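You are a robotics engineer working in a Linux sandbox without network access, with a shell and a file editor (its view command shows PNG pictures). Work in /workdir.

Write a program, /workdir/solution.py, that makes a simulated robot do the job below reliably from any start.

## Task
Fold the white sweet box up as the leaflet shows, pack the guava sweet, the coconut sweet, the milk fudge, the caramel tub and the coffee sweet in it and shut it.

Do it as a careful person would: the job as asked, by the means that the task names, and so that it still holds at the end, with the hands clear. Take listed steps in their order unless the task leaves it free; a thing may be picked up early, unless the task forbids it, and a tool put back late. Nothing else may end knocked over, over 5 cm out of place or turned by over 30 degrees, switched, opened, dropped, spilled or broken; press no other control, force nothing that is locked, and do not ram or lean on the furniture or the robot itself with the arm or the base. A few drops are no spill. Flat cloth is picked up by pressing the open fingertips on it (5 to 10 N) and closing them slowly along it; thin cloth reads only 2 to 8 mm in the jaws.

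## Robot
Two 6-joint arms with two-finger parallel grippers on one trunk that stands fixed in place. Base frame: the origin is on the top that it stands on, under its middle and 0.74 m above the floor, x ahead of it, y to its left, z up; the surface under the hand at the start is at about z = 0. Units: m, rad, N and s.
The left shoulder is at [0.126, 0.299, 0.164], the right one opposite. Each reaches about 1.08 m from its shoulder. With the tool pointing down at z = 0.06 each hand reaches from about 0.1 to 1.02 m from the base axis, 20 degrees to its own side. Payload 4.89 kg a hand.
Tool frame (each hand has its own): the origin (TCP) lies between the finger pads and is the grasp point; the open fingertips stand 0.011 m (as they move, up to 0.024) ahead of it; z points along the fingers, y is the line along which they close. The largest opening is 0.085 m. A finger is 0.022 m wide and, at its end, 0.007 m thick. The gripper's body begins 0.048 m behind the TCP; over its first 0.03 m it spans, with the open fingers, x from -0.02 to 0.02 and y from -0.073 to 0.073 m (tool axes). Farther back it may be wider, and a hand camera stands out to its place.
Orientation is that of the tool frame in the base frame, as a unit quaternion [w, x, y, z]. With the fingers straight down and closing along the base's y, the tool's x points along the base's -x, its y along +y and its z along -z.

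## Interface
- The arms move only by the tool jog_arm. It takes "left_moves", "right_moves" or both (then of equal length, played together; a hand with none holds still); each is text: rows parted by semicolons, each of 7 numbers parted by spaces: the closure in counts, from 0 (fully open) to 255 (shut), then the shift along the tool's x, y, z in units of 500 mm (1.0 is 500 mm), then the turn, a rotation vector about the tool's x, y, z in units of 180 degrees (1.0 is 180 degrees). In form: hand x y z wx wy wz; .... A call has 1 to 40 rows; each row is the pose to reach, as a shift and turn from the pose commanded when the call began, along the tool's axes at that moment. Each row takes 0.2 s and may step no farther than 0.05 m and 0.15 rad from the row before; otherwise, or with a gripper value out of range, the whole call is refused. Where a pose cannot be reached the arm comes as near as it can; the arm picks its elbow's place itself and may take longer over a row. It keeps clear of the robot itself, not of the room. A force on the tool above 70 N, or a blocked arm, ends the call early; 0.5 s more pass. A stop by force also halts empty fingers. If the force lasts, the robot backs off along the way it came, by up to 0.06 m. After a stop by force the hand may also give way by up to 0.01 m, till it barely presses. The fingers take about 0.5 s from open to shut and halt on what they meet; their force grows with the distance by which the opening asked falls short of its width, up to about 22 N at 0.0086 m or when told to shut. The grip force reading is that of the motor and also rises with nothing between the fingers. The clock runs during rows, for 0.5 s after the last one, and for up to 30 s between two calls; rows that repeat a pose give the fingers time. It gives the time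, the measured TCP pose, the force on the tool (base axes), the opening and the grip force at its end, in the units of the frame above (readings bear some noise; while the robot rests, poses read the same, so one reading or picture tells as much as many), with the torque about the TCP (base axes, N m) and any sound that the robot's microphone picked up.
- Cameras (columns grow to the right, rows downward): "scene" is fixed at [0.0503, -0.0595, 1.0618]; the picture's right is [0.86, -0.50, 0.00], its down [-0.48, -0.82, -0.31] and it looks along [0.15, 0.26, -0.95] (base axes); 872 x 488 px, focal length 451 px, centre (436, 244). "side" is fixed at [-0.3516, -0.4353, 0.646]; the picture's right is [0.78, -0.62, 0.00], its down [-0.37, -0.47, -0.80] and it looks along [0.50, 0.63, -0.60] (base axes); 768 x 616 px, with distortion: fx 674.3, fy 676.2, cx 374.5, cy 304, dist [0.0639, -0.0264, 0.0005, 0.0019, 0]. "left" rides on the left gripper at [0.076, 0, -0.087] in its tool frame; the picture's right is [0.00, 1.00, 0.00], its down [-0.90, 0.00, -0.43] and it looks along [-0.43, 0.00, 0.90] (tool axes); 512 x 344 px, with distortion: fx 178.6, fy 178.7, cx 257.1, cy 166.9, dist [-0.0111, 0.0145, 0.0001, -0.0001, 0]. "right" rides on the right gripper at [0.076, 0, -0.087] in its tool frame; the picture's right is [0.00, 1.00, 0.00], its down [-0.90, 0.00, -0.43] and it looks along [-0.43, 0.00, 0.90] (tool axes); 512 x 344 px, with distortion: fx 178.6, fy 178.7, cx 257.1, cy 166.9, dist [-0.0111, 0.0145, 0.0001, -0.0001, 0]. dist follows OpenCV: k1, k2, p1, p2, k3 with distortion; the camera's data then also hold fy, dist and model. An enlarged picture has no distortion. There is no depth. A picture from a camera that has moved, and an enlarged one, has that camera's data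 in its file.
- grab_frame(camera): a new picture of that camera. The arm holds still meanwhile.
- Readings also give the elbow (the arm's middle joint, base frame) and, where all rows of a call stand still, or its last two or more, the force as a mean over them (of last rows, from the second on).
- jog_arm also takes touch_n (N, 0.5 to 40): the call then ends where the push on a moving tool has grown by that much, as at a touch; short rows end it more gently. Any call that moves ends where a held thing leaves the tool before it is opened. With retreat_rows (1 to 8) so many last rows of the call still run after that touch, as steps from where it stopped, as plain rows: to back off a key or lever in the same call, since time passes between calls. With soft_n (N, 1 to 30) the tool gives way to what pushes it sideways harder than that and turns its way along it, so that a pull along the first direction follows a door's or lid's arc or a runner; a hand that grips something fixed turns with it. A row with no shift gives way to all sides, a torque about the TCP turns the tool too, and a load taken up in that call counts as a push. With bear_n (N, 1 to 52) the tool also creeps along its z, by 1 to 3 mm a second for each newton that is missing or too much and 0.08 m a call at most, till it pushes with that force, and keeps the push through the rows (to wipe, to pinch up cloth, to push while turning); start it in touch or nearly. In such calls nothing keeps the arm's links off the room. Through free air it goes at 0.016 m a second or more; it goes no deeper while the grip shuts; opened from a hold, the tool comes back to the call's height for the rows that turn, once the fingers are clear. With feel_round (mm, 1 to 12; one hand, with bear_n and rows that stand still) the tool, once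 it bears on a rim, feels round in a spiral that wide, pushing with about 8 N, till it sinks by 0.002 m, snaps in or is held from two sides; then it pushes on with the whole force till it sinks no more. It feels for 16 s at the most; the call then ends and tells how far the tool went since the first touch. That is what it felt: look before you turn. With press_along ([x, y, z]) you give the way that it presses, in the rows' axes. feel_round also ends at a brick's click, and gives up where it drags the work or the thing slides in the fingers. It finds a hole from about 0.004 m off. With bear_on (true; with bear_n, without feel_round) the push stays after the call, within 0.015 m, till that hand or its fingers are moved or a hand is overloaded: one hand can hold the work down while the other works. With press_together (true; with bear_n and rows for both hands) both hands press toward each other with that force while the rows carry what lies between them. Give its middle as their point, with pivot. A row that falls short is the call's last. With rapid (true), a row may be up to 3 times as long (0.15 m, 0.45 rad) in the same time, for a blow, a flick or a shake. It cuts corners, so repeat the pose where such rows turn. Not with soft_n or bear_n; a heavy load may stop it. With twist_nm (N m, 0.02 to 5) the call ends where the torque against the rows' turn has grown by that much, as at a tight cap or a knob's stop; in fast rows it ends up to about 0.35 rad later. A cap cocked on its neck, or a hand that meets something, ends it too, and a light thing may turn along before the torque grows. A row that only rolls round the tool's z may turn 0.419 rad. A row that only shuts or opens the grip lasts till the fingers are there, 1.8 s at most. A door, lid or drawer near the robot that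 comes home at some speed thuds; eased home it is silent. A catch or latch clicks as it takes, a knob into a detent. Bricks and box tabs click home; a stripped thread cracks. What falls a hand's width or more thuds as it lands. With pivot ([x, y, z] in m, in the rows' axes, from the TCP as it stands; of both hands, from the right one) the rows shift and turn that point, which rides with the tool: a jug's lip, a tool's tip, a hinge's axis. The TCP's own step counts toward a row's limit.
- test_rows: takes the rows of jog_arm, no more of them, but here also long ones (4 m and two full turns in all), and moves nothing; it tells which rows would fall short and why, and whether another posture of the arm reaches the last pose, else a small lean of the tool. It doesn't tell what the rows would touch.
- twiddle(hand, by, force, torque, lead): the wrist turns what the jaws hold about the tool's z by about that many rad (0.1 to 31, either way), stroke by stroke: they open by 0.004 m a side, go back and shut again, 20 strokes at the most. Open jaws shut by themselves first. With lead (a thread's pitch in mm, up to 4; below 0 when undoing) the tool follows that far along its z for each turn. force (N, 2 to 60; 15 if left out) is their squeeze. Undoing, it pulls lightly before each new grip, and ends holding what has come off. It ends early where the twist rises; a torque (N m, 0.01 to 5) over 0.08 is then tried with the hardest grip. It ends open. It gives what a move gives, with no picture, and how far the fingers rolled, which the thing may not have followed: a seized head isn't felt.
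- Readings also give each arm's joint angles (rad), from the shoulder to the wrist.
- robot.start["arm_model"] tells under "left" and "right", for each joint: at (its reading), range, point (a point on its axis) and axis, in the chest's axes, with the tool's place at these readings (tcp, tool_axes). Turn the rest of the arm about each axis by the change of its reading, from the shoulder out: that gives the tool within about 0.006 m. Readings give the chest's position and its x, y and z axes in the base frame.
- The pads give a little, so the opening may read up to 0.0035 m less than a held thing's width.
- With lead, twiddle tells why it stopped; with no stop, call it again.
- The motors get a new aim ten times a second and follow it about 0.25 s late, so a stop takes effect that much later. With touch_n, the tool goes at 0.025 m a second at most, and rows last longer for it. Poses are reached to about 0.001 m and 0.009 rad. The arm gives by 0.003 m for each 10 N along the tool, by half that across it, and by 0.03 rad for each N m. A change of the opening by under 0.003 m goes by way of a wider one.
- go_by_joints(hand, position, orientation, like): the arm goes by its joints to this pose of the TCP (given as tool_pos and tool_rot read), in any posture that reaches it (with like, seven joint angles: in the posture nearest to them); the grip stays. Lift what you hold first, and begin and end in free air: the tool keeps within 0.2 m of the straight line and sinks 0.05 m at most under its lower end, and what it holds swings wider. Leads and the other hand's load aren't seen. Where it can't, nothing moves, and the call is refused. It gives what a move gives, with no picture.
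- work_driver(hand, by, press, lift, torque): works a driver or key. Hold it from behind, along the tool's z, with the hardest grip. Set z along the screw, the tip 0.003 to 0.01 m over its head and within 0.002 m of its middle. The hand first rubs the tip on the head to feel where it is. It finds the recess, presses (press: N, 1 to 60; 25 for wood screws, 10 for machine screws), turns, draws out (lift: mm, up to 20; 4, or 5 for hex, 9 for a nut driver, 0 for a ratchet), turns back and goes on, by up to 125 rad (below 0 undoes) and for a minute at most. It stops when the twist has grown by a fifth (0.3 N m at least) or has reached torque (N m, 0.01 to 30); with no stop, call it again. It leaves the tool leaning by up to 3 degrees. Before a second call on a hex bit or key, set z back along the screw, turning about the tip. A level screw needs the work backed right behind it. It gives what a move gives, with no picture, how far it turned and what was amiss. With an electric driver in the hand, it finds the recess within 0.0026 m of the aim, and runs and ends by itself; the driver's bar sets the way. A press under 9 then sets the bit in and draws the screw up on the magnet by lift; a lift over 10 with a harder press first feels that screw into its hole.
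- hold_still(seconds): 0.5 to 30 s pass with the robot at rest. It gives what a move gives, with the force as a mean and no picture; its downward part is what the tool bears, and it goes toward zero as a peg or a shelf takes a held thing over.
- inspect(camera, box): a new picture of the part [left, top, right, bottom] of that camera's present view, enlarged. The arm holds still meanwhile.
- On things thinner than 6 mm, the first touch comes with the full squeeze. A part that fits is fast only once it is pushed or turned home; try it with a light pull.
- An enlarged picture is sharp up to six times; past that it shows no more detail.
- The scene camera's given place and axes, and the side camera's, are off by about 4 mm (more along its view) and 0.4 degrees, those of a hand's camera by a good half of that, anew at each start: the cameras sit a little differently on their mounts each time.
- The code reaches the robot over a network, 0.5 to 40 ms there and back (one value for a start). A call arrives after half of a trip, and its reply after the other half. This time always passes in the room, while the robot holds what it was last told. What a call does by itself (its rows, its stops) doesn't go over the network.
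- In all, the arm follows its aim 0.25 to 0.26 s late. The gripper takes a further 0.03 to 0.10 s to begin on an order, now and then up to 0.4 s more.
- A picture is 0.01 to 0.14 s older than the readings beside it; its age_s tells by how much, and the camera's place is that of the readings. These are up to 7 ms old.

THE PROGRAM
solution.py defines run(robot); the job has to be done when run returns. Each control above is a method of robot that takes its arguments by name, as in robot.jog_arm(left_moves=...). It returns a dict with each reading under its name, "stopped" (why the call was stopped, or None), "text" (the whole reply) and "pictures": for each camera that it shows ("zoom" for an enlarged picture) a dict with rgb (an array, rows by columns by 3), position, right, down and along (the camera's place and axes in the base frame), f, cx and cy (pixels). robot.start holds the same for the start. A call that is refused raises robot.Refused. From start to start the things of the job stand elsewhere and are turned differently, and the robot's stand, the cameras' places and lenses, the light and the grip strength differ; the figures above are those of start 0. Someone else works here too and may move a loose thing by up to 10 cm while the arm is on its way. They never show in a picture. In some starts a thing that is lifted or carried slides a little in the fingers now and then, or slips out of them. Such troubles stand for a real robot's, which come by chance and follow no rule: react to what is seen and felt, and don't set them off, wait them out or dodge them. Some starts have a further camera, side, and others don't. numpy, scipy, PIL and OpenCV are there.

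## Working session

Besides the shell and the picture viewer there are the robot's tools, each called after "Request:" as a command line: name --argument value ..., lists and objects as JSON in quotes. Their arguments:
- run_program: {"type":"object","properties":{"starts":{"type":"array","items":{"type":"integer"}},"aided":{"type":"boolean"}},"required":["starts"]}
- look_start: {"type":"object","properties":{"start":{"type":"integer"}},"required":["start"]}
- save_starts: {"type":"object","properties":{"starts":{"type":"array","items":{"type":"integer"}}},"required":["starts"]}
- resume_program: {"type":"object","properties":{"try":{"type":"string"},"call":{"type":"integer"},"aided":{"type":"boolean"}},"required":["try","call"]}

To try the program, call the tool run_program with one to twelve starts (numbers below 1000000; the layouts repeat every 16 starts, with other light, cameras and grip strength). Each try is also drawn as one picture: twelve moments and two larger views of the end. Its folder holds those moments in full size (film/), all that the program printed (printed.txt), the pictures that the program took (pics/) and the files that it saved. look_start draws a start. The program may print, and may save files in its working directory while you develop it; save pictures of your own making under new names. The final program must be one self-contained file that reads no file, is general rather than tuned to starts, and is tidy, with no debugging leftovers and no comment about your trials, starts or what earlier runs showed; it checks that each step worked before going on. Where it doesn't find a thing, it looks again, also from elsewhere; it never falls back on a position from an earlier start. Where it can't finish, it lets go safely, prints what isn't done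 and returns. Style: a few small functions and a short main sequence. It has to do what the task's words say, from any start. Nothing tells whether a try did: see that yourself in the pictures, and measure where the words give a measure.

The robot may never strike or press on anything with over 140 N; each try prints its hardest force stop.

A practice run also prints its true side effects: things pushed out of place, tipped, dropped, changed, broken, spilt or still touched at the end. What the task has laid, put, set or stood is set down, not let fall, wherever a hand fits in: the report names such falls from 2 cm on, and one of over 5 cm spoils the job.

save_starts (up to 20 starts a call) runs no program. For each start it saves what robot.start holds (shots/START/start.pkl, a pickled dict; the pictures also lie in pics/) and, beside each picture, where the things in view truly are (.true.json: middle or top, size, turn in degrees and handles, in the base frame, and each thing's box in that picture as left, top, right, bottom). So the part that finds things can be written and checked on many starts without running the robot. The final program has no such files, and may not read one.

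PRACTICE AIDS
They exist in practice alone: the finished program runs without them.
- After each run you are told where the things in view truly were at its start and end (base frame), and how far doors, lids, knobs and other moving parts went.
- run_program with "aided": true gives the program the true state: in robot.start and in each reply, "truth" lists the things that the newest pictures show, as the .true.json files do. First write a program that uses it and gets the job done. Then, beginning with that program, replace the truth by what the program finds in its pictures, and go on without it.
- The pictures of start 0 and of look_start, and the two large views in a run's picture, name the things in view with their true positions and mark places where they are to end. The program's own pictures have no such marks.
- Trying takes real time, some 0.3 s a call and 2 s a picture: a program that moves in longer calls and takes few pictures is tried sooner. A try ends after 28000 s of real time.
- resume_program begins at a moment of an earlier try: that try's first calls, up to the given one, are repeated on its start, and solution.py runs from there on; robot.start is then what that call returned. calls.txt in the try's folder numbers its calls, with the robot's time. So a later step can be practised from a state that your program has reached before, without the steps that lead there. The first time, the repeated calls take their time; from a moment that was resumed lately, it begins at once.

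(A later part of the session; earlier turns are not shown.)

```bash
cd /workdir; cat src/c_fold.py
```

```text
# ---------------------------------------------------------------- holding and carrying

PARK = {LEFT: TABLE.tool(-190, 200, 120, -90, -10), RIGHT: TABLE.tool(215, 130, 130, 90, 5)}
JAWS_ACROSS_WALL = {LEFT: -90, RIGHT: 90}


def park(arms, hand):
    arms.rise(hand)
    arms.go(hand, PARK[hand])


def pin(arms, hand, box, x, y, posture, depth=6.5):
    """Hold the base down with the fingertips; posture is (yaw, lean_x, lean_y, gap) on the table."""
    spot = box.moved(x, y, -box.yaw)
    touch = spot.tool(0, 0, 3, *posture)
    inward = touch[1][:, 2] / -touch[1][2, 2] * [0.75, 0.75, 1] / 1000
    arms.go(hand, *[spot.tool(0, 0, z, *posture) for z in (85, 10, 7, 5, 3)],
            *[shifted(touch, inward * mm) for mm in (2, 4, 3 + depth)], STAY)
    say(arms, 'pin', hand)  # dev
    require(arms.force(hand)[2] > 4 and arms.tips(hand)[2] < 0.02, "the base is not held down")


def pinch(arms, hand, what, *way, least=1.5, most=5.5):
    """Go along way, shut the jaws at its end and check that card is between them."""
    arms.go(hand, *way[:-1], shut(way[-1]), STAY, STAY)
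    say(arms, 'pinch ' + what, hand)  # dev
    require(least < arms.gap(hand) < most, f"the {what} is not between the fingers")


def frames_through(box, *goals):
    frames = []
    for goal in goals:
        count = 1 + int(abs(goal.yaw - box.yaw) / 6)
        frames += [Frame(*place) for place in np.linspace(box.place, goal.place, count + 1)[1:]]
        box = goal
    return frames


def carry_by_wall(arms, hand, box, goals, y, lean_y, leans):
    """Slide and turn the box by a side wall, gripped at y; leans are the wall's at first and at last."""
    side, frames = SIDE[hand], frames_through(box, *goals)

    def at(frame, lean, height, gap, out=0):
        position, axes, grip = frame.tool(0, 0, height, JAWS_ACROSS_WALL[hand], 0, lean_y, gap)
        tilt = frame.axes @ about("y", side * lean) @ frame.axes.T
        return frame.point(side * (91.5 + out), y, 1.5) + tilt @ (position - frame.origin), tilt @ axes, grip

    pinch(arms, hand, "side wall", at(box, leans[0], 85, 40), STAY, *[at(box, leans[0], 22, gap) for gap in (40, 20, 8, 3)])
    arms.go(hand, *[shut(at(frame, lean, 22, 3)) for frame, lean in zip(frames, np.linspace(*leans, len(frames) + 1)[1:])],
            STAY, step=0.015)
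    say(arms, 'carried', hand)  # dev
    end, out = (goals[-1], leans[1]), 10 - leans[1] / 2
    arms.go(hand, at(*end, 22, 12), at(*end, 22, 44, out), STAY, at(*end, 85, 44, out))


def carry_by_front(arms, hand, box, goals):
    def at(frame, height, gap):
        return frame.tool(40, 81, height, 180, 20, 0, gap)

    pinch(arms, hand, "front wall", at(box, 80, 40), STAY, *[at(box, 18, gap) for gap in (40, 16, 9)], least=7, most=12)
    arms.go(hand, *[shut(at(frame, 18, 9)) for frame in frames_through(box, *goals)], STAY, step=0.01)
    say(arms, 'carried', hand)  # dev
    arms.go(hand, at(goals[-1], 18, 36), STAY, at(goals[-1], 80, 36))


# ---------------------------------------------------------------- walls and ears

SIDE_WALL = 49


def feel_edge(arms, hand, hinge, length, at, push):
    """Set the fingertip down beyond a flat panel and push on its edge.

    hinge has x pointing out along the panel, and at(r, z) is the finger's pose against it.
    Gives how much farther out than thought the edge lies and the r and z of the push, or None.
    """
    z = -0.3
    arms.go(hand, at(length + 7, 70), STAY, *[at(length + 7, height) for height in (8, 5, 3, 1, z)], STAY, STAY, STAY)
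    while arms.force(hand)[2] < 1.6 and z > -2.5:
        z -= 0.6
        arms.go(hand, at(length + 7, z), STAY, STAY, STAY)
    r = length - 1.5
    while r > length - 14:
        arms.go(hand, at(r, z), STAY, STAY, step=0.003)
        force = arms.force(hand) @ hinge.axes[:, 0]
        if force > push:
            free = at(length, z)
            log('   edge', round(float(hinge.local(arms.pose(hand)[0])[0] - hinge.local(free[0])[0]), 1), 'r', round(r - length, 1), 'f', round(force, 1), 'z', round(z, 1))  # dev
            return hinge.local(arms.pose(hand)[0])[0] - hinge.local(free[0])[0], r, z
        r -= (1.5 * push - force) / 3.5
    say(arms, 'no edge', hand)  # dev
    return None


def lever_wall(arms, hand, hinge, at):
    """Carry a wall's edge round on the finger's face; the finger gives way where it would shove the box."""
    bite = 3
    arms.go(hand, at(SIDE_WALL + 4, 20), at(SIDE_WALL + 4, 1.5), at(SIDE_WALL - 1, 1.5), step=0.015)
    for a in (12, 16, 22, 30, 40, 50, 60, 72):
        arms.go(hand, at(SIDE_WALL * cos(a) - bite, SIDE_WALL * sin(a) - 8.3), STAY)
        say(arms, f'lever{a} {bite:.1f}', hand)  # dev
        bite -= max(arms.force(hand) @ hinge.axes[:, 0] - 15, 0) / 5


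def fold_wall(arms, hand, box, y, lean_y, lean):
    """Lever a side wall up by its edge, then crease it well past upright so that it stays."""
    side = SIDE[hand]

    def at(r, z, lean=-3):
        return hinge.tool(r + 4.6, 0, z, 90, lean, lean_y * side)

    for shift in (0, 4, -4):
        hinge = box.moved(side * 91.5, y + shift, 90 - 90 * side)
        edge = feel_edge(arms, hand, hinge, SIDE_WALL, at, 8)
        if edge:
            hinge, z = hinge.moved(edge[0], 0), edge[2]
            arms.go(hand, *[at(SIDE_WALL * cos(a) - 3, 0.97 * SIDE_WALL * sin(a) + z) for a in (0, 2, 5, 9, 14, 20, 27, 33)], STAY)
            say(arms, 'first', hand)  # dev
        lever_wall(arms, hand, hinge, at)
        arms.go(hand, at(-15, 35, lean), STAY, step=0.012)
        say(arms, 'past', hand)  # dev
        require(arms.force(hand) @ hinge.axes[:, 0] < 12, "a side wall jams on the finger")
        arms.go(hand, *[at(r, z, lean) for r, z in ((-35, 24), (-41, 14), (-43, 9), (-43, 6))], STAY, step=0.012)
        say(arms, 'over', hand)  # dev
        creased = arms.force(hand)[2] > 8
        if creased:
            arms.wait(6)
        arms.go(hand, *[at(r, z, lean) for r, z in ((-35, 24), (-12, 34), (12, 36), (12, 75))], step=0.02)
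        say(arms, 'set', hand)  # dev
        if creased:
            return
    raise Failed("a side wall does not come up")


def fold_ear(arms, hand, box, end, lean_y, lean_out):
    """Sweep an ear round against the inside of its wall, pinch the crease, and set the wall upright."""
    side = SIDE[hand]

    def at(inward, beyond, gap, lean=0, z=11):
        """The inner finger's place from the ear's hinge."""
        return box.tool(side * (91.5 - inward + gap / 2), end * (81 + beyond), z,
                        JAWS_ACROSS_WALL[hand], side * lean_out * lean, lean_y, gap)

    # the ear would jam on the flat panels beside it if its wall leant inward
    arms.go(hand, at(20, -27, 40, z=75), STAY, at(20, -27, 40, z=30), at(4, -27, 32, z=30), at(-6, -27, 30, z=30), STAY,
            at(6, -27, 32, z=30), at(6, -27, 32, z=75))
    say(arms, 'leant', hand)  # dev
    arms.go(hand, at(-58, 22, 8, 1, 75), STAY, at(-58, 22, 8, 1), STAY)
    say(arms, 'beside', hand)  # dev
    arms.go(hand, at(-32, 22, 8, 1), at(-20, 32, 14, 1), at(-5, 41, 22, 1), at(14, 42, 38, 1), at(34, 26, 60, 1),
            at(33, 8, 60, 0.6), at(31, -10, 58, 0.2), at(26, -27, 52), STAY, step=0.01)
    say(arms, 'swept', hand)  # dev
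    arms.go(hand, at(15, -27, 28), at(8, -27, 14), at(4, -27, 5), STAY, STAY, STAY)
    say(arms, 'pinched', hand)  # dev
    require(6.3 < arms.gap(hand) < 12, "an ear is not folded in")
    arms.go(hand, *[at(gap - 4, -27, gap) for gap in (24, 38, 52, 62, 70)], STAY, STAY, step=0.015)
    say(arms, 'opened', hand)  # dev
    arms.go(hand, at(60, -30, 70), at(60, -30, 70, z=45), at(52, -22, 70, z=75), step=0.015)
    say(arms, 'ear', hand)  # dev


def raise_front(arms, hand, box):
    """Lift the front panels by their outer edge till the wall stands."""
    length = 104

    def at(r, z, roll=0):
        return hinge.tool(r + 5.4, 0, z, 85, -2, roll)

    def lift(r, z):
        arms.go(hand, at(r, z + 1, 10), at(r, z + 2, 20), at(r - 0.5, z + 3, 30), STAY, STAY)
        say(arms, 'rolled', hand)  # dev
        for angles in ((8, 12, 16), (20, 25, 30), (36, 42, 48), (54, 60, 66)):
            bends = [(a, a + min(a, 22)) for a in angles]
            arms.go(hand, *[at(r - length + 51 * cos(a) + 53 * cos(b) + 1.5 * sin(b), z + 51 * sin(a) + 53 * sin(b) - 11, 30)
                            for a, b in bends], STAY, STAY, STAY, step=0.008)
            say(arms, f'up{angles[-1]}', hand)  # dev
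            if angles[-1] <= 30 and np.linalg.norm(arms.force(hand)) < 2.5:
                return False
        return True

    for attempt in range(5):
        hinge = box.moved((12, 7, 15)[attempt % 3], 84, 90)
        edge = feel_edge(arms, hand, hinge, length, at, 6 + attempt / 2)
        if edge and lift(*edge[1:]):
            return
        arms.rise(hand, 30)
    raise Failed("the front wall does not come up")


def over_front(hinge, r, z, gap=0, lean=0):
    """The jaws across the front wall, with the inner finger's face at r from its hinge."""
    axes = hinge.axes @ about("y", lean) @ about("z", 90) @ DOWN
    return jaws(hinge.point(r + gap / 2 * cos(lean), 0, z - gap / 2 * sin(lean)), axes[:, 2], axes[:, 1], gap)


def roll_over(arms, hand, hinge):
    """Fold the rim and the inner wall down over the ears."""
    arms.go(hand, *[over_front(hinge, *place) for place in ((10, 86), (-11, 84, 0, 8), (-27, 77, 0, 12))], STAY, step=0.01)
    say(arms, 'up', hand)  # dev
    arms.go(hand, *[over_front(hinge, -27, 77, gap, 12 - gap / 10) for gap in range(6, 49, 6)], STAY)
    for place in ((-33, 68.7, 48, 7), (-36.5, 56, 48, 6), (-35.6, 43.4, 42, 4), (-30.5, 32, 35, 2),
                  (-27, 22, 31), (-27, 13, 31), (-24, 6, 27)):
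        arms.go(hand, over_front(hinge, *place), STAY, step=0.006)
        say(arms, f'at{place[1]}', hand)  # dev
        require(arms.force(hand)[2] < 22, "the inner wall does not go down")
    squeeze(arms, hand, hinge)


def squeeze(arms, hand, hinge):
    for middle, z in ((-7, 6), (-4, 6), (-2, 7), (0, 8), (0, 11), (1, 14)):     # the arm helps the inner finger
        arms.go(hand, shut(over_front(hinge, middle - 5, z, 10)), STAY, STAY, STAY)
        say(arms, 'squeeze', hand)  # dev
        if arms.gap(hand) < 12:
            break
    require(arms.gap(hand) < 12, "the inner wall does not close on the ears")
    arms.go(hand, over_front(hinge, -8, z, 10), over_front(hinge, -18, z, 30), STAY, STAY, over_front(hinge, -18, 75, 30))
    say(arms, 'open', hand)  # dev


def lock_tabs(arms, hand, hinge, clicks):
    """Press on the rim; if the tabs stick, draw the inner wall down between the sliding fingers."""
    for _ in range(3):
        arms.go(hand, *[hinge.tool(-5, 12, z, 90) for z in (75, 75, 75, 57)])
        for z in (52, 49, 46, 43):
            arms.go(hand, hinge.tool(-5, 12, z, 90), STAY, STAY)
            say(arms, f'rim{z}', hand)  # dev
        arms.rise(hand, 35)
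        if arms.heard.count("click") >= clicks + 2:
            return
        places = ((75, 30), (75, 30), (20, 30), (20, 0), (20, 0), (20, 0), (17, 0), (15, 6), (13, 6), (12, 9), (12, 30), (12, 30), (75, 30))
        arms.go(hand, *[over_front(hinge, -3.5 - gap / 2, z, gap) for z, gap in places])
    raise Failed("the tabs do not click home")


def fold_front(arms, hand, box):
    hinge, clicks = box.moved(12, 84, 90), arms.heard.count("click")
    raise_front(arms, hand, box)
    roll_over(arms, hand, hinge)
    lock_tabs(arms, hand, hinge, clicks)


# ---------------------------------------------------------------- the lid

def lid_frame(box, back, bend):
    """The lid's hinge and axes, with the back wall raised by back and the lid bent on by bend."""
    return box.point(0, -84 - 49 * cos(back), 1.5 + 49 * sin(back)), box.axes @ about("x", -back - bend)


def on_flap(box, back, bend, fold, r, gap, x=0):
    hinge, lid = lid_frame(box, back, bend)
    flap = lid @ about("x", -fold)
    return jaws(hinge + (lid @ [x, -158, 0] - flap[:, 1] * r) / 1000, flap[:, 1], flap[:, 2], gap)


def raise_lid(arms, hand, box):
    """Crease the back wall by swinging the lid up by its flap; it springs back to about half-way."""
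    pinch(arms, hand, "lid flap", on_flap(box, 0, 0, 0, 70, 60), STAY, on_flap(box, 0, 0, 0, 18, 60), on_flap(box, 0, 0, 0, 18, 3))
    arms.go(hand, *[shut(on_flap(box, a, min(a / 2, 14), min(0, 51 - a), 18, 3)) for a in range(10, 91, 10)], STAY, step=0.03)
    say(arms, 'lid up', hand)  # dev
    arms.wait(3)
    arms.go(hand, *[shut(on_flap(box, a, a / 5 - 4, min(0, 51 - a), 18, 3)) for a in (80, 70, 60, 50, 45)], STAY, step=0.03)
    arms.go(hand, on_flap(box, 45, 5, 0, 18, 85), STAY, on_flap(box, 45, 5, 0, 70, 85))
    say(arms, 'free', hand)  # dev


def facing_lid(box):
    """The left hand behind the open lid, its camera on top."""
    hinge, lid = lid_frame(box, 40, 5)
    return jaws(hinge + lid @ [-10, -235, 25] / 1000, lid[:, 1], lid[:, 0], 60)


def fold_wing(arms, hand, box, side):
    """Turn a wing up between the fingers, as far as they fit under it."""
    hinge, lid = lid_frame(box, 45, 5)

    def at(fold, gap=3, off=0):
        wing = lid @ about("y", -side * fold)
        along = wing @ about("z", side * 10)[:, 1]
        tips = hinge + (lid @ [side * 88, -116, 0] + wing[:, 0] * side * 36 - along * off) / 1000
        return jaws(tips, along, -side * wing[:, 2], gap)

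    pinch(arms, hand, "lid wing", at(0, 85, 95), STAY, at(0, 85), at(0))
    arms.go(hand, *[shut(at(a)) for a in range(8, 137, 8)], STAY, turn=0.14)
    say(arms, 'rolled', hand)  # dev
    arms.go(hand, *[shut(at(a)) for a in range(128, 87, -8)], STAY, turn=0.14)
    arms.go(hand, at(84, 30), at(76, 30), STAY, at(76, 30, 95))
    say(arms, 'free', hand)  # dev


def crease_wing(arms, hand, box, side, low):
    """Take the lid's edge between the fingers, sweep the standing wing over and pinch it flat.

    Tells whether two layers of card lay between the fingers.
    """
    hinge, lid = lid_frame(box, 43, 5)
    along = lid @ about("z", side * 24)[:, 1]

    def at(inward, above, gap, off=0):
        """The upper finger's place from the wing's hinge; the free lid hangs about 20 mm lower."""
        tips = hinge + lid @ [side * (88 - inward), -118 - off, above - gap / 2] / 1000
        return jaws(tips, along, -side * lid[:, 2], gap)

    arms.go(hand, at(-20, 20, 33, 80), at(-34, low, 33, 20), at(-34, low, 33), STAY)
    say(arms, 'beside', hand)  # dev
    arms.go(hand, at(-6, low, 33), at(4, 32, 31), at(12, 29, 27), at(17, 25, 23), at(21, 20, 18), STAY, STAY, step=0.006)
    say(arms, 'swept', hand)  # dev
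    arms.go(hand, at(21, 10, 10), shut(at(21, 4, 6)), STAY, STAY, STAY)
    say(arms, 'pinched', hand)  # dev
    creased = 4.6 < arms.gap(hand) < 7.8
    if creased:
        arms.wait(6)
    arms.go(hand, at(20, 20, 22), at(6, 22, 30), at(-10, 12, 40), at(-30, 6, 40), STAY, step=0.015)
    arms.go(hand, at(-26, 16, 40, 80), facing_lid(box))
    say(arms, 'creased', hand)  # dev
    return creased


def fold_flap(arms, hand, box):
    """Crease the flap only part of the way: its spring is what keeps the lid shut."""
    def at(back, fold, r=22, gap=3):
        return on_flap(box, back, 3, fold, r, gap, x=40)

    pinch(arms, hand, "lid flap", at(42, 0, 75, 85), at(42, -32, 70, 85), STAY, at(42, -32, 22, 85), at(42, -32))
    arms.go(hand, *[shut(at(np.interp(a, (40, 100), (42, 28)), a)) for a in np.linspace(-24, 100, 18)], STAY, turn=0.14)
    say(arms, 'bent', hand)  # dev
    arms.wait(3)
    arms.go(hand, *[shut(at(np.interp(a, (65, 100), (38, 28)), a)) for a in np.linspace(100, 65, 6)],
            at(38, 60, 22, 40), STAY, at(38, 60, 75, 40))
    say(arms, 'free', hand)  # dev


def behind_lid(box, back, bend, along, rise, off=0):
    """The shut fingers, raised by rise, with their tips on the lid's outer face."""
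    hinge, lid = lid_frame(box, back, bend)
    axes = box.axes @ about("x", -rise)
    depth = 1.5 + off + 4.2 * abs(cos(back + bend - rise))
    return jaws(hinge + lid @ [0, -along, -depth] / 1000, axes[:, 1], axes[:, 2])


def on_lid(box, slope, beyond, tilt, gap=0, off=0):
    """One finger on top of the nearly shut lid, beyond mm short of its front edge."""
    hinge, lid = lid_frame(box, 88, 92 - slope)
    axes = lid @ about("x", tilt)
    tips = hinge + (lid @ [0, beyond - 158, -1.5] + axes[:, 2] * gap / 2 - axes[:, 1] * off) / 1000
    return jaws(tips, axes[:, 1], axes[:, 2], gap)


def astride_flap(box, slope, fold, tilt, off=0):
    """One finger on the lid and the other on the flap's face, 24 mm below its crease."""
    beyond = -24 * cos(tilt + fold) / cos(tilt)
    return on_lid(box, slope, beyond, tilt, beyond * sin(tilt) + 24 * sin(tilt + fold) + 3, off)


# (back wall's angle, lid's bend, finger's distance from the lid's hinge), in stretches between checks
FIRST_SWING = (((35, 0, 250), (-2, 0, 230), (-3, 0, 140), (20, 0, 120), (45, 0, 100)),
               ((60, 5, 100), (75, 10, 100), (88, 15, 100), (90, 25, 100), (90, 37, 91)), ((90, 47, 84),),
               ((90, 54, 79), (90, 60, 74), (90, 66, 70)))
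LATER_SWING = (((35, 0, 250), (30, 10, 70), (45, 30, 22)), ((55, 48, 18), (70, 53, 18)), ((80, 57, 18), (90, 62, 18)))


def lower_lid(arms, box, swing):
    """The left hand pushes the lid over while the right one keeps the box from sliding."""
    def fence(off, z):
        return box.tool(0, 94.4 + off, z, 90, 0, 38)

    arms.go(RIGHT, fence(30, 100), STAY, fence(10, 18), fence(0, 18), STAY)
    say(arms, 'fence', 'right')  # dev
    for stretch, step in zip(swing, (0.04, 0.015, 0.015, 0.015)):
        arms.go(LEFT, *[behind_lid(box, back, bend, along, max(0, back + bend - 5) / 5) for back, bend, along in stretch], STAY, step=step)
        say(arms, f's{stretch[-1]}', 'left')  # dev
        require(np.linalg.norm(arms.force(LEFT)) < 12, "the lid does not come down")
    arms.go(RIGHT, fence(20, 40), fence(45, 100), box.tool(0, 130, 125, 0, 0, 10, 60))


def tuck_flap(arms, box):
    """The right hand bends the flap in behind the front wall and presses the lid home."""
    hand, axes = RIGHT, box.axes @ about("x", -25)

    def fence(y, z):
        return jaws(box.point(0, y, z), axes[:, 1], axes[:, 2])

    arms.go(hand, *[astride_flap(box, 24, 58, 68, off) for off in (25, 8, 2)], STAY)
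    say(arms, 'on lid', hand)  # dev
    arms.go(LEFT, behind_lid(box, 90, 66, 50, 30, 12), fence(-105, 75), fence(-100, 36), fence(-92, 36), fence(-88, 36), STAY)
    for place in ((23, 60, 67), (22, 70, 60), (21, 82, 51), (20, 95, 43)):
        arms.go(hand, astride_flap(box, *place), STAY, STAY)
        say(arms, f'v{place}', hand)  # dev
    for fold in (111, 119, 127):
        for slope in (19, 16, 13, 11.5):
            arms.go(hand, astride_flap(box, slope, fold, 36), STAY, STAY)
            say(arms, f'v{slope, fold}', hand)  # dev
        if arms.force(hand)[2] < 5:
            break
    require(arms.force(hand)[2] < 5, "the flap lands on the front wall")
    arms.go(hand, on_lid(box, 11, 23, 50, 36), on_lid(box, 10, 24, 70, 36), on_lid(box, 9, 25, 88, 30), on_lid(box, 9, 25, 88), STAY)
    for slope in (5, 2, 0):
        arms.go(hand, on_lid(box, slope, 25, 90 - slope), STAY)
        say(arms, f'press{slope}', hand)  # dev
        require(arms.force(hand)[2] < 12, "the lid does not go home")
    arms.wait(5)
    arms.go(LEFT, fence(-120, 40), fence(-200, 100))
    arms.go(hand, on_lid(box, 0, 25, 90, 0, 20), STAY, on_lid(box, 0, 25, 90, 0, 90))
    say(arms, 'off', hand)  # dev
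```

```bash
cd /workdir; cat src/e_main.py; cat src/b_watch.py
```

```text
# ---------------------------------------------------------------- the job

SURVEY = {LEFT: TABLE.tool(300, 200, 250, 0, 20), RIGHT: TABLE.tool(300, -200, 250, 0, 20)}
CALIBRATION = [(LEFT, TABLE.tool(130, 200, 170)), (LEFT, TABLE.tool(0, 190, 150, -60, -10)), (LEFT, LOOK[LEFT]),
               (RIGHT, LOOK_BACK), (RIGHT, TABLE.tool(160, 200, 150, 160, 15)), (RIGHT, LOOK[RIGHT])]

# where and how a hand holds the base down, so that the other hand and the panels pass it
PIN_FIRST_WALL = 30, -25, (160, 24, -10), 9.5
PIN_SECOND_WALL = -35, 12, (-25, -25, 0)
PIN_EARS = 48, 25, (180, 27, -5)
PIN_FRONT = -10, -66, (-88, -37, 0)
PIN_LID = 4, 15, (180, 20, 0, 70), 13.5
LID_PLACE = Frame(30, 210, -93)     # here the left hand reaches both lid wings
BEHIND_LID = facing_lid(LID_PLACE)


def clear_of_board(eyes, reach, most=30):
    """The x for the box at which what stands out by reach mm stays off the board."""
    board = eyes.board
    edge = board.x - 36 - np.tan(np.radians(board.yaw)) * np.clip(np.array([50, 350]) - board.y, -220, 220)
    return min(most, edge.min() - reach)


def front_leftward(box):
    """The base's frame, by half a turn about if its front points to the right."""
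    return box.moved(0, 0, -180 * (box.yaw > 90))


def hold(arms, eyes, hand, spot, pose=None):
    """Pin the base with one hand, and see with the other that the finger stands where it should."""
    for _ in range(3):
        eyes.guide(hand, lambda arms, hand, box: pin(arms, hand, front_leftward(box), *spot))
        box = front_leftward(eyes.find_box(OTHER[hand], pose))
        if np.linalg.norm(box.local(arms.tips(hand))[:2] - spot[:2]) < 15:
            return
        arms.rise(hand)
    raise Failed("the box does not stay under the finger")


def carry(eyes, hand, action, goals, *grip, pose=None):
    """Carry the box through goals till it is seen at the last one."""
    for _ in range(3):
        eyes.guide(hand, action, goals, *grip, pose=pose)
        eyes.box, goals = goals[-1], goals[-1:]
        box = eyes.find_box(hand, pose)
        if box.distance(goals[0]) < 10 and abs(box.yaw - goals[0].yaw) < 5:
            return
    raise Failed("the box does not come to its place")


def survey(arms, eyes):
    """Find the blank and the board. The work is done on the left, so a blank on the right is seen mirrored."""
    for hand in sorted(HANDS, key=lambda hand: abs(arms.pose(hand)[0][1])):
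        arms.go(hand, SURVEY[hand])
    scene = arms.robot.start["pictures"]["scene"]
    views = [View(scene, arms.flip, colour_cast(scene))]
    for shift in ELSEWHERE:
        views += [eyes.view(hand, shifted(SURVEY[hand], shift)) for hand in HANDS]
        blank, blank_score = search_wood(views, box_outline(eyes.angles.values()), (80, 0, 90), (120, 300, 180), (12, 12, 5))
        board, board_score = search_wood(views, across(rectangle(72, 440), 25, (-7, 7), 9), (300, 0, 0), (120, 350, 30), (10, 15, 3))
        log('survey', blank.round(), round(blank_score, 3), board.round(), round(board_score, 2))  # dev
        if blank_score > 0.07 and board_score > 0.35:
            break
    else:
        raise Failed("the blank and the board are not to be seen")
    if blank[1] < 0:
        arms.mirror()
        blank, board = blank * (1, -1, -1) + (0, 0, 180), board * (1, -1, -1)
    eyes.box, eyes.board = Frame(*blank), Frame(*board)


def calibrate(arms, eyes):
    """Find how the cameras sit on the hands, from the blank seen from six sides."""
    for _ in range(3):
        views = [eyes.view(hand, pose) for hand, pose in CALIBRATION]
        if eyes.fit(views, np.repeat((2, 0.25), 3)) is not None:
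            eyes.mounts = {view.hand: view.mount for view in views}
            return park(arms, LEFT)
        arms.go(RIGHT, SURVEY[RIGHT])
    raise Failed("the blank does not look as it should")


def bring_blank(arms, eyes):
    """Drag the blank to where both hands reach it, and hold it there."""
    for _ in range(10):
        box = front_leftward(eyes.box)
        goal = Frame(min(box.x, clear_of_board(eyes, 178)), 190 + 1.2 * box.yaw, 0)
        if box.distance(goal) < 8:
            hold(arms, eyes, RIGHT, PIN_FIRST_WALL)
            if eyes.box.distance(goal) < 15:
                return
        else:
            eyes.guide(RIGHT, lambda arms, hand, box: drag(arms, hand, front_leftward(box), goal))
            eyes.box = Frame(goal.x, goal.y, eyes.box.yaw)
        arms.rise(RIGHT)
        eyes.find_box(RIGHT)
    raise Failed("the blank does not come to its place")


def drag(arms, hand, box, goal):
    pin(arms, hand, box, *PIN_FIRST_WALL[:3], depth=1)
    arms.go(hand, shifted(arms.goal[hand], 1.25 * (goal.origin - box.origin)), STAY, step=0.012)     # the finger slips a little


def fold_side_wall(arms, eyes, hand, spot, *stroke):
    """Fold the wall on the hand's side while the other hand holds the base at spot."""
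    side = SIDE[hand] * (-1 if eyes.box.yaw > 90 else 1)
    for _ in range(3):
        try:
            fold_wall(arms, hand, front_leftward(eyes.box), *stroke)
            return eyes.angles.update({("wall", side): 92, ("ear", side, -1): -44, ("ear", side, 1): -44})
        except Failed as trouble:
            print(f"Trying again: {trouble}.")
            log('RETRY', trouble)  # dev
            arms.withdraw(hand)
            arms.rise(OTHER[hand])
            eyes.find_box(hand, guesses=[{("wall", side): angle} for angle in (0, 50, 90)])
            hold(arms, eyes, OTHER[hand], spot)
    raise Failed("a side wall does not get folded")


def fold_near_wall(arms, eyes):
    fold_side_wall(arms, eyes, LEFT, PIN_FIRST_WALL, 27, -13, 8)
    park(arms, RIGHT)


def turn_blank(arms, eyes):
    """Give a blank that lies the wrong way round half a turn, by its first wall."""
    arms.go(RIGHT, TABLE.tool(300, -50, 200, 90))
    eyes.find_box(LEFT)
    x, end = clear_of_board(eyes, 218, 0), Frame(clear_of_board(eyes, 178), 195, 180)
    goals = [Frame(x, 235, 30), Frame(x, 235, 140), end]
    eyes.guide(LEFT, lambda arms, hand, box: carry_by_wall(arms, hand, front_leftward(box), goals, 0, 0, (3, 3)))
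    eyes.box = end.moved(0, 0, -180)
    arms.go(LEFT, TABLE.tool(100, 150, 170, 30), TABLE.tool(-100, 170, 170, -60), PARK[LEFT])
    arms.go(RIGHT, PARK[RIGHT])
    eyes.find_box(RIGHT)


def fold_side_walls(arms, eyes):
    bring_blank(arms, eyes)
    if eyes.box.yaw > 90:
        fold_near_wall(arms, eyes)
        turn_blank(arms, eyes)
        hold(arms, eyes, RIGHT, PIN_FIRST_WALL)
    fold_near_wall(arms, eyes)
    eyes.find_box(LEFT)
    carry(eyes, LEFT, carry_by_wall, [Frame(clear_of_board(eyes, 178), 174, 0)], -18, -10, (6, 1))
    hold(arms, eyes, LEFT, PIN_SECOND_WALL)
    if not eyes.angles["wall", 1]:
        fold_side_wall(arms, eyes, RIGHT, PIN_SECOND_WALL, -45, 0, 3)
        eyes.find_box(RIGHT)


def turn_in_ear(eyes, hand, end, lean_y, lean_out):
    eyes.guide(hand, fold_ear, end, lean_y, lean_out)
    eyes.angles.update({("wall", SIDE[hand]): 90, ("ear", SIDE[hand], end): 92})


def fold_ears(arms, eyes):
    """Three ears are reached as the box lies; for the fourth it is turned with its front ahead."""
    turn_in_ear(eyes, RIGHT, -1, 0, 12)
    park(arms, LEFT)
    eyes.find_box(RIGHT)
    hold(arms, eyes, RIGHT, PIN_EARS)
    turn_in_ear(eyes, LEFT, -1, 10, 15)
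    eyes.find_box(LEFT)
    turn_in_ear(eyes, LEFT, 1, -17, 15)
    arms.go(LEFT, PARK[LEFT], TABLE.tool(-250, 330, 150, -90, -10))
    arms.rise(RIGHT)
    eyes.find_box(RIGHT)
    way = (178, 20, 195, -15), (218, 0, 195, -45), (218, 10, 195, -70), (218, 30, 205, -90)
    goals = [Frame(clear_of_board(eyes, reach, x), y, yaw) for reach, x, y, yaw in way]
    carry(eyes, RIGHT, carry_by_wall, goals, 35, 8, (3, 2), pose=LOOK_BACK)
    hold(arms, eyes, LEFT, PIN_FRONT)
    turn_in_ear(eyes, RIGHT, 1, 10, 10)


def fold_front_wall(arms, eyes):
    fold_front(arms, RIGHT, eyes.find_box(RIGHT))
    eyes.angles.update(front=90, rim=90, inner=90)
    arms.rise(LEFT, 90)
    arms.go(LEFT, TABLE.tool(-200, 215, 150, -90, -45), TABLE.tool(-330, 205, 100, -90, -70))


def hold_for_lid(arms, eyes):
    eyes.find_box(RIGHT)
    carry(eyes, RIGHT, carry_by_front, [LID_PLACE])
    hold(arms, eyes, RIGHT, PIN_LID, BEHIND_LID)


def keep_straight(arms, eyes):
    """Set the box back if its lid has swung aside. Gives the angle by which it had turned."""
    before, box = eyes.box, eyes.find_box(LEFT, BEHIND_LID)
    if abs(LID_PLACE.local(box.point(0, -220, 0))[0]) > 12:
        arms.rise(RIGHT)
        hold_for_lid(arms, eyes)
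    return abs(box.yaw - before.yaw)


def turn_in_wing(arms, eyes, side):
    """A crease counts only if the box did not give way to the finger."""
    eyes.guide(LEFT, fold_wing, side, pose=BEHIND_LID)
    eyes.angles["wing", side] = 100
    for low in (4, -5, 11, 4, -5):
        creased = crease_wing(arms, LEFT, eyes.box, side, low)
        if keep_straight(arms, eyes) < 3 and creased:
            return
    raise Failed("a lid wing is not creased")


def fold_lid(arms, eyes):
    hold_for_lid(arms, eyes)
    eyes.guide(LEFT, raise_lid, pose=BEHIND_LID)
    eyes.angles.update(back=37, lid=5, flap=-12)
    keep_straight(arms, eyes)
    for side in (-1, 1):
        turn_in_wing(arms, eyes, side)
    eyes.guide(LEFT, fold_flap, pose=BEHIND_LID)
    eyes.angles.update(flap=55)
    arms.go(LEFT, TABLE.tool(-280, 200, 260, -90, -70))
    arms.rise(RIGHT)


def pack_sweets(arms, eyes):
    eyes.find_box(RIGHT)
    carry(eyes, RIGHT, carry_by_front, [Frame(clear_of_board(eyes, 112, 78), 195, -90)], pose=LOOK_BACK)
    for name in SWEETS:
        pack(arms, eyes, name)


def is_shut(eyes):
    """The lid hides the sweets and lies level."""
    view = eyes.view(RIGHT, OVER_BOX)
    scores = [search_sweet(view, name, BOX_FLOOR + SWEET_HEIGHT, eyes.box, (108, 108))[1] for name in SWEETS]
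    log('hidden', np.round(scores, 2))  # dev
    if max(scores) > RECOGNISED:
        return False
    eyes.angles.update(back=88, lid=92, flap=88)
    state = eyes.fit([view], play=8)
    if state is None:
        return False
    angles = dict(zip(PANELS, state[3:]))
    log('shut', state[7:10].round(1))  # dev
    return angles["back"] + angles["lid"] > 176


def shut_lid(arms, eyes):
    swing, bend = FIRST_SWING, 5
    for _ in range(4):
        box = eyes.find_box(RIGHT, OVER_BOX)
        try:
            lower_lid(arms, box, swing)
            swing, bend = LATER_SWING, 46       # a lid that has once been down stays half bent
            tuck_flap(arms, box)
        except Failed as trouble:
            print(f"Trying again: {trouble}.")
            log('RETRY', trouble)  # dev
            let_go(arms)
        arms.wait(3)
        say(arms, 'end', RIGHT)  # dev
        if is_shut(eyes):
            return
        eyes.angles.update(back=48, lid=bend, flap=55)
    raise Failed("the lid does not stay shut")


STEPS = [("find the blank", survey), ("calibrate the hand cameras", calibrate), ("fold the side walls", fold_side_walls),
         ("fold the ears", fold_ears), ("fold the front wall", fold_front_wall), ("fold the lid", fold_lid),
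         ("pack the sweets", pack_sweets), ("shut the box", shut_lid)]


def let_go(arms):
    for hand in HANDS:
        try:
            if arms.tips(hand)[2] < 0.25:
                arms.withdraw(hand)
        except (Failed, arms.robot.Refused) as trouble:
            print(f"The {arms.real[hand]} hand is not clear: {trouble}.")


def run(robot):
    arms = Arms(robot)
    eyes = Eyes(arms)
    for index, (_, step) in enumerate(STEPS):
        try:
            if skipped(arms, eyes, index): continue  # dev
            step(arms, eyes)
        except (Failed, robot.Refused) as trouble:
            log('FAILED', trouble); say(arms, 'end', LEFT); say(arms, 'end', RIGHT)  # dev
            let_go(arms)
            print(f"Stopped: {trouble}. Not done: {', '.join(what for what, _ in STEPS[index:])}.")
            return
    print("The box is folded, packed and shut.")


# ---------------------------------------------------------------- keeping track

LOOK = {LEFT: TABLE.tool(-100, 195, 140, -90, -15), RIGHT: TABLE.tool(165, 190, 140, 90, 15)}
LOOK_BACK = TABLE.tool(220, 150, 160, 0, 15)
ELSEWHERE = np.array([(0, 0, 0), (0, 0, 0.05), (0, -0.03, 0.07)])       # shifts of a pose for further looks


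class Eyes:
    """Looks with the hand cameras, and keeps where the box and the board lie and how the box is folded."""

    def __init__(self, arms):
        self.arms, self.box, self.board = arms, None, None
        self.angles = dict.fromkeys(PANELS, 0)
        self.casts, self.mounts = {}, {hand: np.zeros(6) for hand in HANDS}

    def view(self, hand, pose):
        self.arms.go(hand, pose, STAY)
        camera = self.arms.real[hand]
        reply = self.arms.robot.grab_frame(camera=camera)
        snapped(self.arms, camera, self.angles, reply)  # dev
        picture = reply["pictures"][camera]
        cast = self.casts.setdefault(camera, colour_cast(picture))
        return View(picture, self.arms.flip, cast, hand, self.mounts[hand])

    def fit(self, views, mount_spread=np.zeros(6), play=2.5):
        """Fit the box to the views from its last place, or else from the best place round that."""
        angles = np.array(list(self.angles.values()))
        spread = np.r_[50, 50, 20, np.where(angles, play, 0)]
        state = fit_box(views, np.r_[self.box.place, angles], spread, mount_spread)
        if state is None:
            log('   searching', FIT)  # dev
            place, _ = search_wood(views, box_outline(angles), self.box.place, (120, 120, 32), (10, 10, 4))
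            state = fit_box(views, np.r_[place, angles], spread, mount_spread)
        if state is not None:
            self.box = Frame(*state[:3])
        fitted(self.arms, state)  # dev
        return state

    def find_box(self, hand, pose=None, guesses=({},)):
        """Guesses are the angles to try for a panel that may stand anyhow."""
        for shift in ELSEWHERE:
            view = self.view(hand, shifted(pose or LOOK[hand], shift))
            for guess in guesses:
                self.angles.update(guess)
                if self.fit([view]) is not None:
                    return self.box
        raise Failed("the box is not to be seen")

    def guide(self, hand, action, *arguments, pose=None):
        """Let the hand act on the box; if that fails it draws back, looks again and repeats it."""
        for _ in range(2):
            try:
                return action(self.arms, hand, self.box, *arguments)
            except Failed as trouble:
                print(f"Trying again: {trouble}.")
                log('RETRY', trouble)  # dev
                self.arms.withdraw(hand)
                self.find_box(hand, pose)
        return action(self.arms, hand, self.box, *arguments)
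```

```bash
cd /workdir; cat src/d_pack.py src/b_vote.py
```

```text
# ---------------------------------------------------------------- the sweets

# name: (place in the box, lean of the wrist that clears the walls and the other arm)
SWEETS = {"guava sweet": ((-30, 27), 20), "coconut sweet": ((-52, -31), 20), "milk fudge": ((0, -31), 10),
          "caramel tub": ((52, -31), 0), "coffee sweet": ((30, 27), 20)}
OVER_BOX = TABLE.tool(190, 200, 150, -90, 20)
BOX_FLOOR, BOARD_TOP, SWEET_HEIGHT, WALL_TOP = 3, 9, 17.5, 51
RECOGNISED = 0.85       # the least score of a sweet seen from near
WRIST_END = -108        # the least yaw to which the right wrist turns there
LEFT_SHOULDER = Frame(126, 299, 0)


class Grip:
    """A way to hold a sweet: the jaws turned from across its long axis, the wrist leaning."""

    def __init__(self, name, turn, lean):
        self.name, self.turn, self.lean = name, turn, lean
        self.width = np.ptp(LABELS[name][0] @ (-sin(turn), cos(turn)))

    def at(self, sweet, z, wider=None):
        """The hand whose fingers end at z once they hold the sweet; shut, or wider open than that."""
        yaw = (sweet.yaw + self.turn - WRIST_END) % 180 + WRIST_END
        pose = Frame(sweet.x, sweet.y, yaw).tool(0, 0, z, 0, self.lean, 0, self.width)
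        return shut(pose) if wider is None else opened(pose, self.width + wider)

    def meets(self, sweet, z, points):
        """How many of the points (m) the open fingers would meet on their way down to z."""
        position, axes, _ = self.at(sweet, z)
        x, y, ahead = ((points - position) @ axes * 1000).T
        behind = tip_reach(self.width) * 1000 - ahead
        return np.sum((behind > 0) & (np.abs(x) < 13 + 0.15 * behind) & (np.abs(y) < self.width / 2 + 14 + 0.45 * behind))


def floor_under(eyes, sweet):
    beyond_wall = np.max(np.abs(eyes.box.local(sweet.origin)[:2]) - (91.5, 82))
    if beyond_wall < 10:
        return BOX_FLOOR if beyond_wall < -10 else WALL_TOP
    return BOARD_TOP if np.all(np.abs(eyes.board.local(sweet.origin)[:2]) < (36, 220)) else 0


def obstacles(eyes, name):
    """Points on the box's walls, the board's edge and the sweets that are packed before this one."""
    box, packed = eyes.box, list(SWEETS)[:list(SWEETS).index(name)]
    things = [(box, rectangle(183, 162), (-4, 4), WALL_TOP), (eyes.board, rectangle(72, 440), (0,), BOARD_TOP)]
    things += [(box.moved(*SWEETS[other][0]), LABELS[other][0], (0,), BOX_FLOOR + SWEET_HEIGHT) for other in packed]
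    return np.array([frame.point(*point) for frame, outline, offsets, top in things
                     for point in across(outline, 3, offsets, top).reshape(-1, 3)])


def grips_for(eyes, name, sweet):
    """All grips: first those that meet least, and of these the one that packing needs."""
    turns = range(0, 180, 90 if len(LABELS[name][0]) == 4 else 30)
    steeper = (0, -15) if sweet.distance(LEFT_SHOULDER) > 110 else ()
    leans = dict.fromkeys((SWEETS[name][1], 20, *steeper) if sweet.y < 400 else (20,))
    points, z = obstacles(eyes, name), floor_under(eyes, sweet) + 4
    return sorted((Grip(name, turn, lean) for turn in turns for lean in leans), key=lambda grip: grip.meets(sweet, z, points))


def look_at(eyes, name, near, height):
    """The sweet's frame and score, seen from over the frame near; it may lie on another sweet or on the walls."""
    view = eyes.view(RIGHT, TABLE.tool(near.x, near.y, height, -90, 0, -20, 60))
    floors = (BOX_FLOOR, BOARD_TOP, BOX_FLOOR + SWEET_HEIGHT, BOARD_TOP + SWEET_HEIGHT, WALL_TOP)
    found = [search_sweet(view, name, floor + SWEET_HEIGHT, near, (108, 108)) for floor in floors]
    seen, score = max(found, key=lambda one: one[1])
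    spotted(eyes.arms, name, height, seen, score)  # dev
    return seen, score


def close_in(eyes, name, sweet):
    """Come down over a sweet, and follow it if it has moved. Gives its frame, or None if it is lost."""
    height = 100
    for _ in range(8):
        seen, score = look_at(eyes, name, sweet, height)
        there = score > RECOGNISED and seen.distance(sweet) < 10
        if there and height < 100:
            return seen
        if score > RECOGNISED:
            sweet = seen
        elif height == 100:
            return None
        height = 58 if there else 100
    return None


def find_sweet(eyes, name):
    """Look along the board from several places and round the box, and close in on what is seen."""
    board, box = eyes.board, eyes.box
    searches = [(board.moved(0, y, -90).tool(0, 0, 200, 0, 20, 0, 85), board, (126, 288)) for y in (-50, 50, -170)]
    searches[1:1] = [(box.moved(0, y).tool(0, 0, 130, 0, 20, 0, 85), box.moved(0, y), (72, 144)) for y in (120, 10)]
    for pose, middle, reach in searches:
        top = floor_under(eyes, middle) + SWEET_HEIGHT
        sweet, score = search_sweet(eyes.view(RIGHT, pose), name, top, middle, reach)
        spotted(eyes.arms, name, 'far', sweet, score)  # dev
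        sweet = close_in(eyes, name, sweet) if score > 0.65 else None
        if sweet:
            return sweet
    return None


def feel_down(arms, at, heights):
    """Lower the right hand through the heights till it touches something. Gives the last height."""
    for z in heights:
        arms.go(RIGHT, at(z), STAY, step=0.02)
        if arms.force(RIGHT)[2] > 2.5:
            break
    return z


def check_held(arms, grip):
    require(arms.gap(RIGHT) > grip.width - 4, f"the {grip.name} has slipped out")


def pick_up(arms, grip, sweet, floor):
    arms.go(RIGHT, grip.at(sweet, max(58, floor + 44), 13))
    z = feel_down(arms, lambda z: grip.at(sweet, z, 13), floor + np.arange(44, 0, -5))
    say(arms, f'beside {z} {grip.turn} {grip.lean}', RIGHT)  # dev
    if arms.force(RIGHT)[2] > 2.5:
        z += 3 + arms.force(RIGHT)[2] / 3
    require(z < floor + 30, f"a finger meets something beside the {grip.name}")
    pinch(arms, RIGHT, grip.name, *[grip.at(sweet, z, wider) for wider in (13, 8, 3, 0)], least=grip.width - 4, most=grip.width + 6)
    arms.go(RIGHT, grip.at(sweet, 75), STAY)
    check_held(arms, grip)


def set_down(arms, eyes, grip, place):
    """Carry the sweet over the place, allow for how it sits in the jaws, and lower it till it rests."""
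    dropped(arms, grip, place)  # dev
    view = eyes.view(RIGHT, grip.at(place, 75))
    check_held(arms, grip)
    held, score = search_sweet(view, grip.name, 71 + SWEET_HEIGHT, place, (12, 12))
    spotted(arms, grip.name, 'held', held, score)  # dev
    aim = place.moved(-place.local(held.origin)[0], 0) if score > RECOGNISED and not grip.turn else place
    arms.go(RIGHT, grip.at(aim, 60))
    z = feel_down(arms, lambda z: grip.at(aim, z), floor_under(eyes, place) + np.array([30, 24, 18, 13, 9, 6, 3.5]))
    say(arms, f'down {z}', RIGHT)  # dev
    check_held(arms, grip)
    arms.go(RIGHT, grip.at(aim, z + 1, 7), STAY, STAY, grip.at(aim, 60, 7))


def lies_in(eyes, grip, slot):
    view = eyes.view(RIGHT, grip.at(slot, 65, 7))
    sweet, score = search_sweet(view, grip.name, BOX_FLOOR + SWEET_HEIGHT, slot, (15, 15))
    spotted(eyes.arms, grip.name, 'laid', sweet, score)  # dev
    return score > RECOGNISED and sweet.distance(slot) < 9


def lay_flat(arms, eyes, name, home):
    """A sweet that fell over the front wall may stand on edge: take it by its ends and tip it over on the board."""
    outside, inside = eyes.box.moved(0, 114), eyes.box.moved(0, 52)
    for near, side, reach in ((outside, 1, (18, 108)), (inside, -1, (12, 48)), (home, 1, (24, 24))):
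        view = eyes.view(RIGHT, near.tool(0, 0, 110, 0, 20, 0, 85))
        for turn in (90, 0):
            grip = Grip(name, turn, 20 * side)
            sweet, score = search_standing(view, name, grip.width, near, reach)
            spotted(arms, name, 'edge', sweet, score)  # dev
            if score > 0.7:
                pick_up(arms, grip, sweet.moved(0, 4 * side, 90 - turn), floor_under(eyes, near))
                return set_down(arms, eyes, Grip(name, turn, -20 * side), home.moved(0, 0, 90 - turn))
    raise Failed(f"the {name} is not to be seen")


def pack(arms, eyes, name):
    """A sweet that cannot be taken as its place in the box needs is first put back on the board."""
    place, lean = SWEETS[name]
    home, misses = None, 0
    for _ in range(14):
        slot = eyes.find_box(RIGHT, OVER_BOX).moved(*place)
        sweet = find_sweet(eyes, name)
        require(sweet or home, f"the {name} is not to be seen")
        home = home or eyes.board.moved(0, np.clip(eyes.board.local(sweet.origin)[1], -190, 190), -90)
        try:
            if not sweet:
                lay_flat(arms, eyes, name, home)
                continue
            grips = grips_for(eyes, name, sweet)
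            grip, misses = grips[misses // 2 % len(grips)], misses + 1
            direct = (grip.turn, grip.lean) == (0, lean)
            pick_up(arms, grip, sweet, floor_under(eyes, sweet))
            misses = 0
            set_down(arms, eyes, grip, slot if direct else home)
            if direct and lies_in(eyes, grip, slot):
                return
        except Failed as trouble:
            print(f"Trying again: {trouble}.")
            log('RETRY', trouble)  # dev
            arms.withdraw(RIGHT)
    raise Failed(f"the {name} does not get into the box")


# ---------------------------------------------------------------- searching

def rectangle(length, width):
    return np.multiply([(1, -1), (1, 1), (-1, 1), (-1, -1)], (length / 2, width / 2))


def disc(width):
    return np.array([(cos(a), sin(a)) for a in range(0, 360, 12)]) * width / 2


def across(corners, spacing, offsets, z):
    """Points (mm) all round an outline, at each of the offsets outward from it."""
    points, directions = along_outline(corners, spacing)
    outward = directions @ [[0, -1], [1, 0]] * np.sign(cv2.contourArea(np.float32(corners), True))
    return np.insert([points + offset * outward for offset in offsets], 2, z, axis=2)


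def sample_placed(view, image, points, places):
    """An image of the view at a thing's points (mm), for each place (x, y, yaw) of the thing."""
    turned = (points[..., :1] + 1j * points[..., 1:2]) * np.exp(1j * np.radians(places[:, 2]))
    world = np.stack([turned.real + places[:, 0], turned.imag + places[:, 1], 0 * turned.real + points[..., 2:]], axis=-1)
    return sample(image, view.pixels(world / 1000))


def best_place(score, middle, reach, step):
    """Search a grid of places round middle, then finer ones round its best. Gives a place and its score."""
    best, reach, step = np.array([middle], float), np.array(reach, float), np.array(step, float)
    for keep in (30, 4, 1):
        grid = np.meshgrid(*[np.arange(-count, count + 1) * size for count, size in zip(np.round(reach / step), step)])
        places = np.unique((best[:, None] + np.stack(grid, axis=-1).reshape(-1, 3)).reshape(-1, 3).round(3), axis=0)
        scores = np.concatenate([score(part) for part in np.array_split(places, 1 + len(places) // 250)])
        best, reach, step = places[np.argsort(-scores)[:keep]], np.minimum(reach, step * 2 / 3), step / 3
    return best[0], scores.max()


def search_wood(views, outline, *region):
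    """Where an outline best parts the wood outside it from a thing that is not wood."""
    def score(places):
        inside, outside = np.concatenate([sample_placed(view, view.wood, outline, places) for view in views], axis=1)
        return np.nan_to_num(outside - inside - 0.5 * (inside > 0.85)).mean(axis=0)
    return best_place(score, *region)


def box_outline(angles):
    flat = [across(corners, 25, (-9, 9), 0) for _, _, corners in PANELS.values()]
    return np.concatenate([fold_up([0, 0, 0, *angles], [index], points) * 1000 for index, points in enumerate(flat)], axis=1)


# name: (outline, printed line, strength of its colour from the log colours)
LABELS = {"guava sweet": (rectangle(52, 36), rectangle(47.8, 32), lambda r, g, b: (r - 1.5 * g + 0.5 * b).clip(0.08)),
          "coconut sweet": (disc(48), disc(40.7), lambda r, g, b: np.minimum(r, b)),
          "milk fudge": (rectangle(44, 44), rectangle(40, 38), lambda r, g, b: (np.minimum(r, g) - b).clip(0.27)),
          "caramel tub": (disc(48), disc(40.7), lambda r, g, b: (b - np.maximum(r, g)).clip(0.05)),
          "coffee sweet": (rectangle(54, 34), rectangle(49.2, 29), lambda r, g, b: (g - np.maximum(r, b)).clip(0.02))}
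DARK_PRINT = ("coconut sweet", "milk fudge")


def search_sweet(view, name, top, near, reach):
    """Where round the frame near a sweet's colour best ends at its outline, with its line inside.

    Gives a frame whose x is the long axis, turned toward -y if it has a choice, and a score up to 2.
    """
    outline, line, colour = LABELS[name]
    strength, light = colour(view.red, view.green, view.blue), view.green * (1 if name in DARK_PRINT else -1)
    edge, line = across(outline, 10, (-6, -2, 2, 4), top - 8), across(line, 5, (-1.6, 0, 1.6), top)

    def score(places):
        deep, inside, outside, clear = sample_placed(view, strength, edge, places)
        before, on, beyond = sample_placed(view, light, line, places)
        contrasts = (deep - clear) / 0.1, (inside - outside) / 0.4, (np.minimum(before, beyond) - on).clip(0) / 0.06
        return np.dot((0.6, 0.4, 1), [np.nan_to_num(np.tanh(contrast)).mean(axis=0) for contrast in contrasts])

    turn = 0 if len(outline) > 4 else 45 if np.ptp(np.ptp(outline, axis=0)) == 0 else 90
    (x, y, yaw), best = best_place(score, (*near.place[:2], -90), (*reach, turn), (6, 6, 15) if turn else (3, 3, 1))
    return Frame(x, y, yaw), best


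def search_standing(view, name, length, near, reach):
    """Where round the frame near a sweet stands on an edge of that length. Gives a frame and a score up to 1."""
    strength, edge = LABELS[name][2](view.red, view.green, view.blue), across(rectangle(length, 22), 6, (-6, 5), 30)

    def score(places):
        inside, outside = sample_placed(view, strength, edge, places)
        return np.nan_to_num(np.tanh((inside - outside) / 0.3)).mean(axis=0)

    place, best = best_place(score, near.place, (*reach, 20), (6, 6, 10))
    return Frame(*place), best
```

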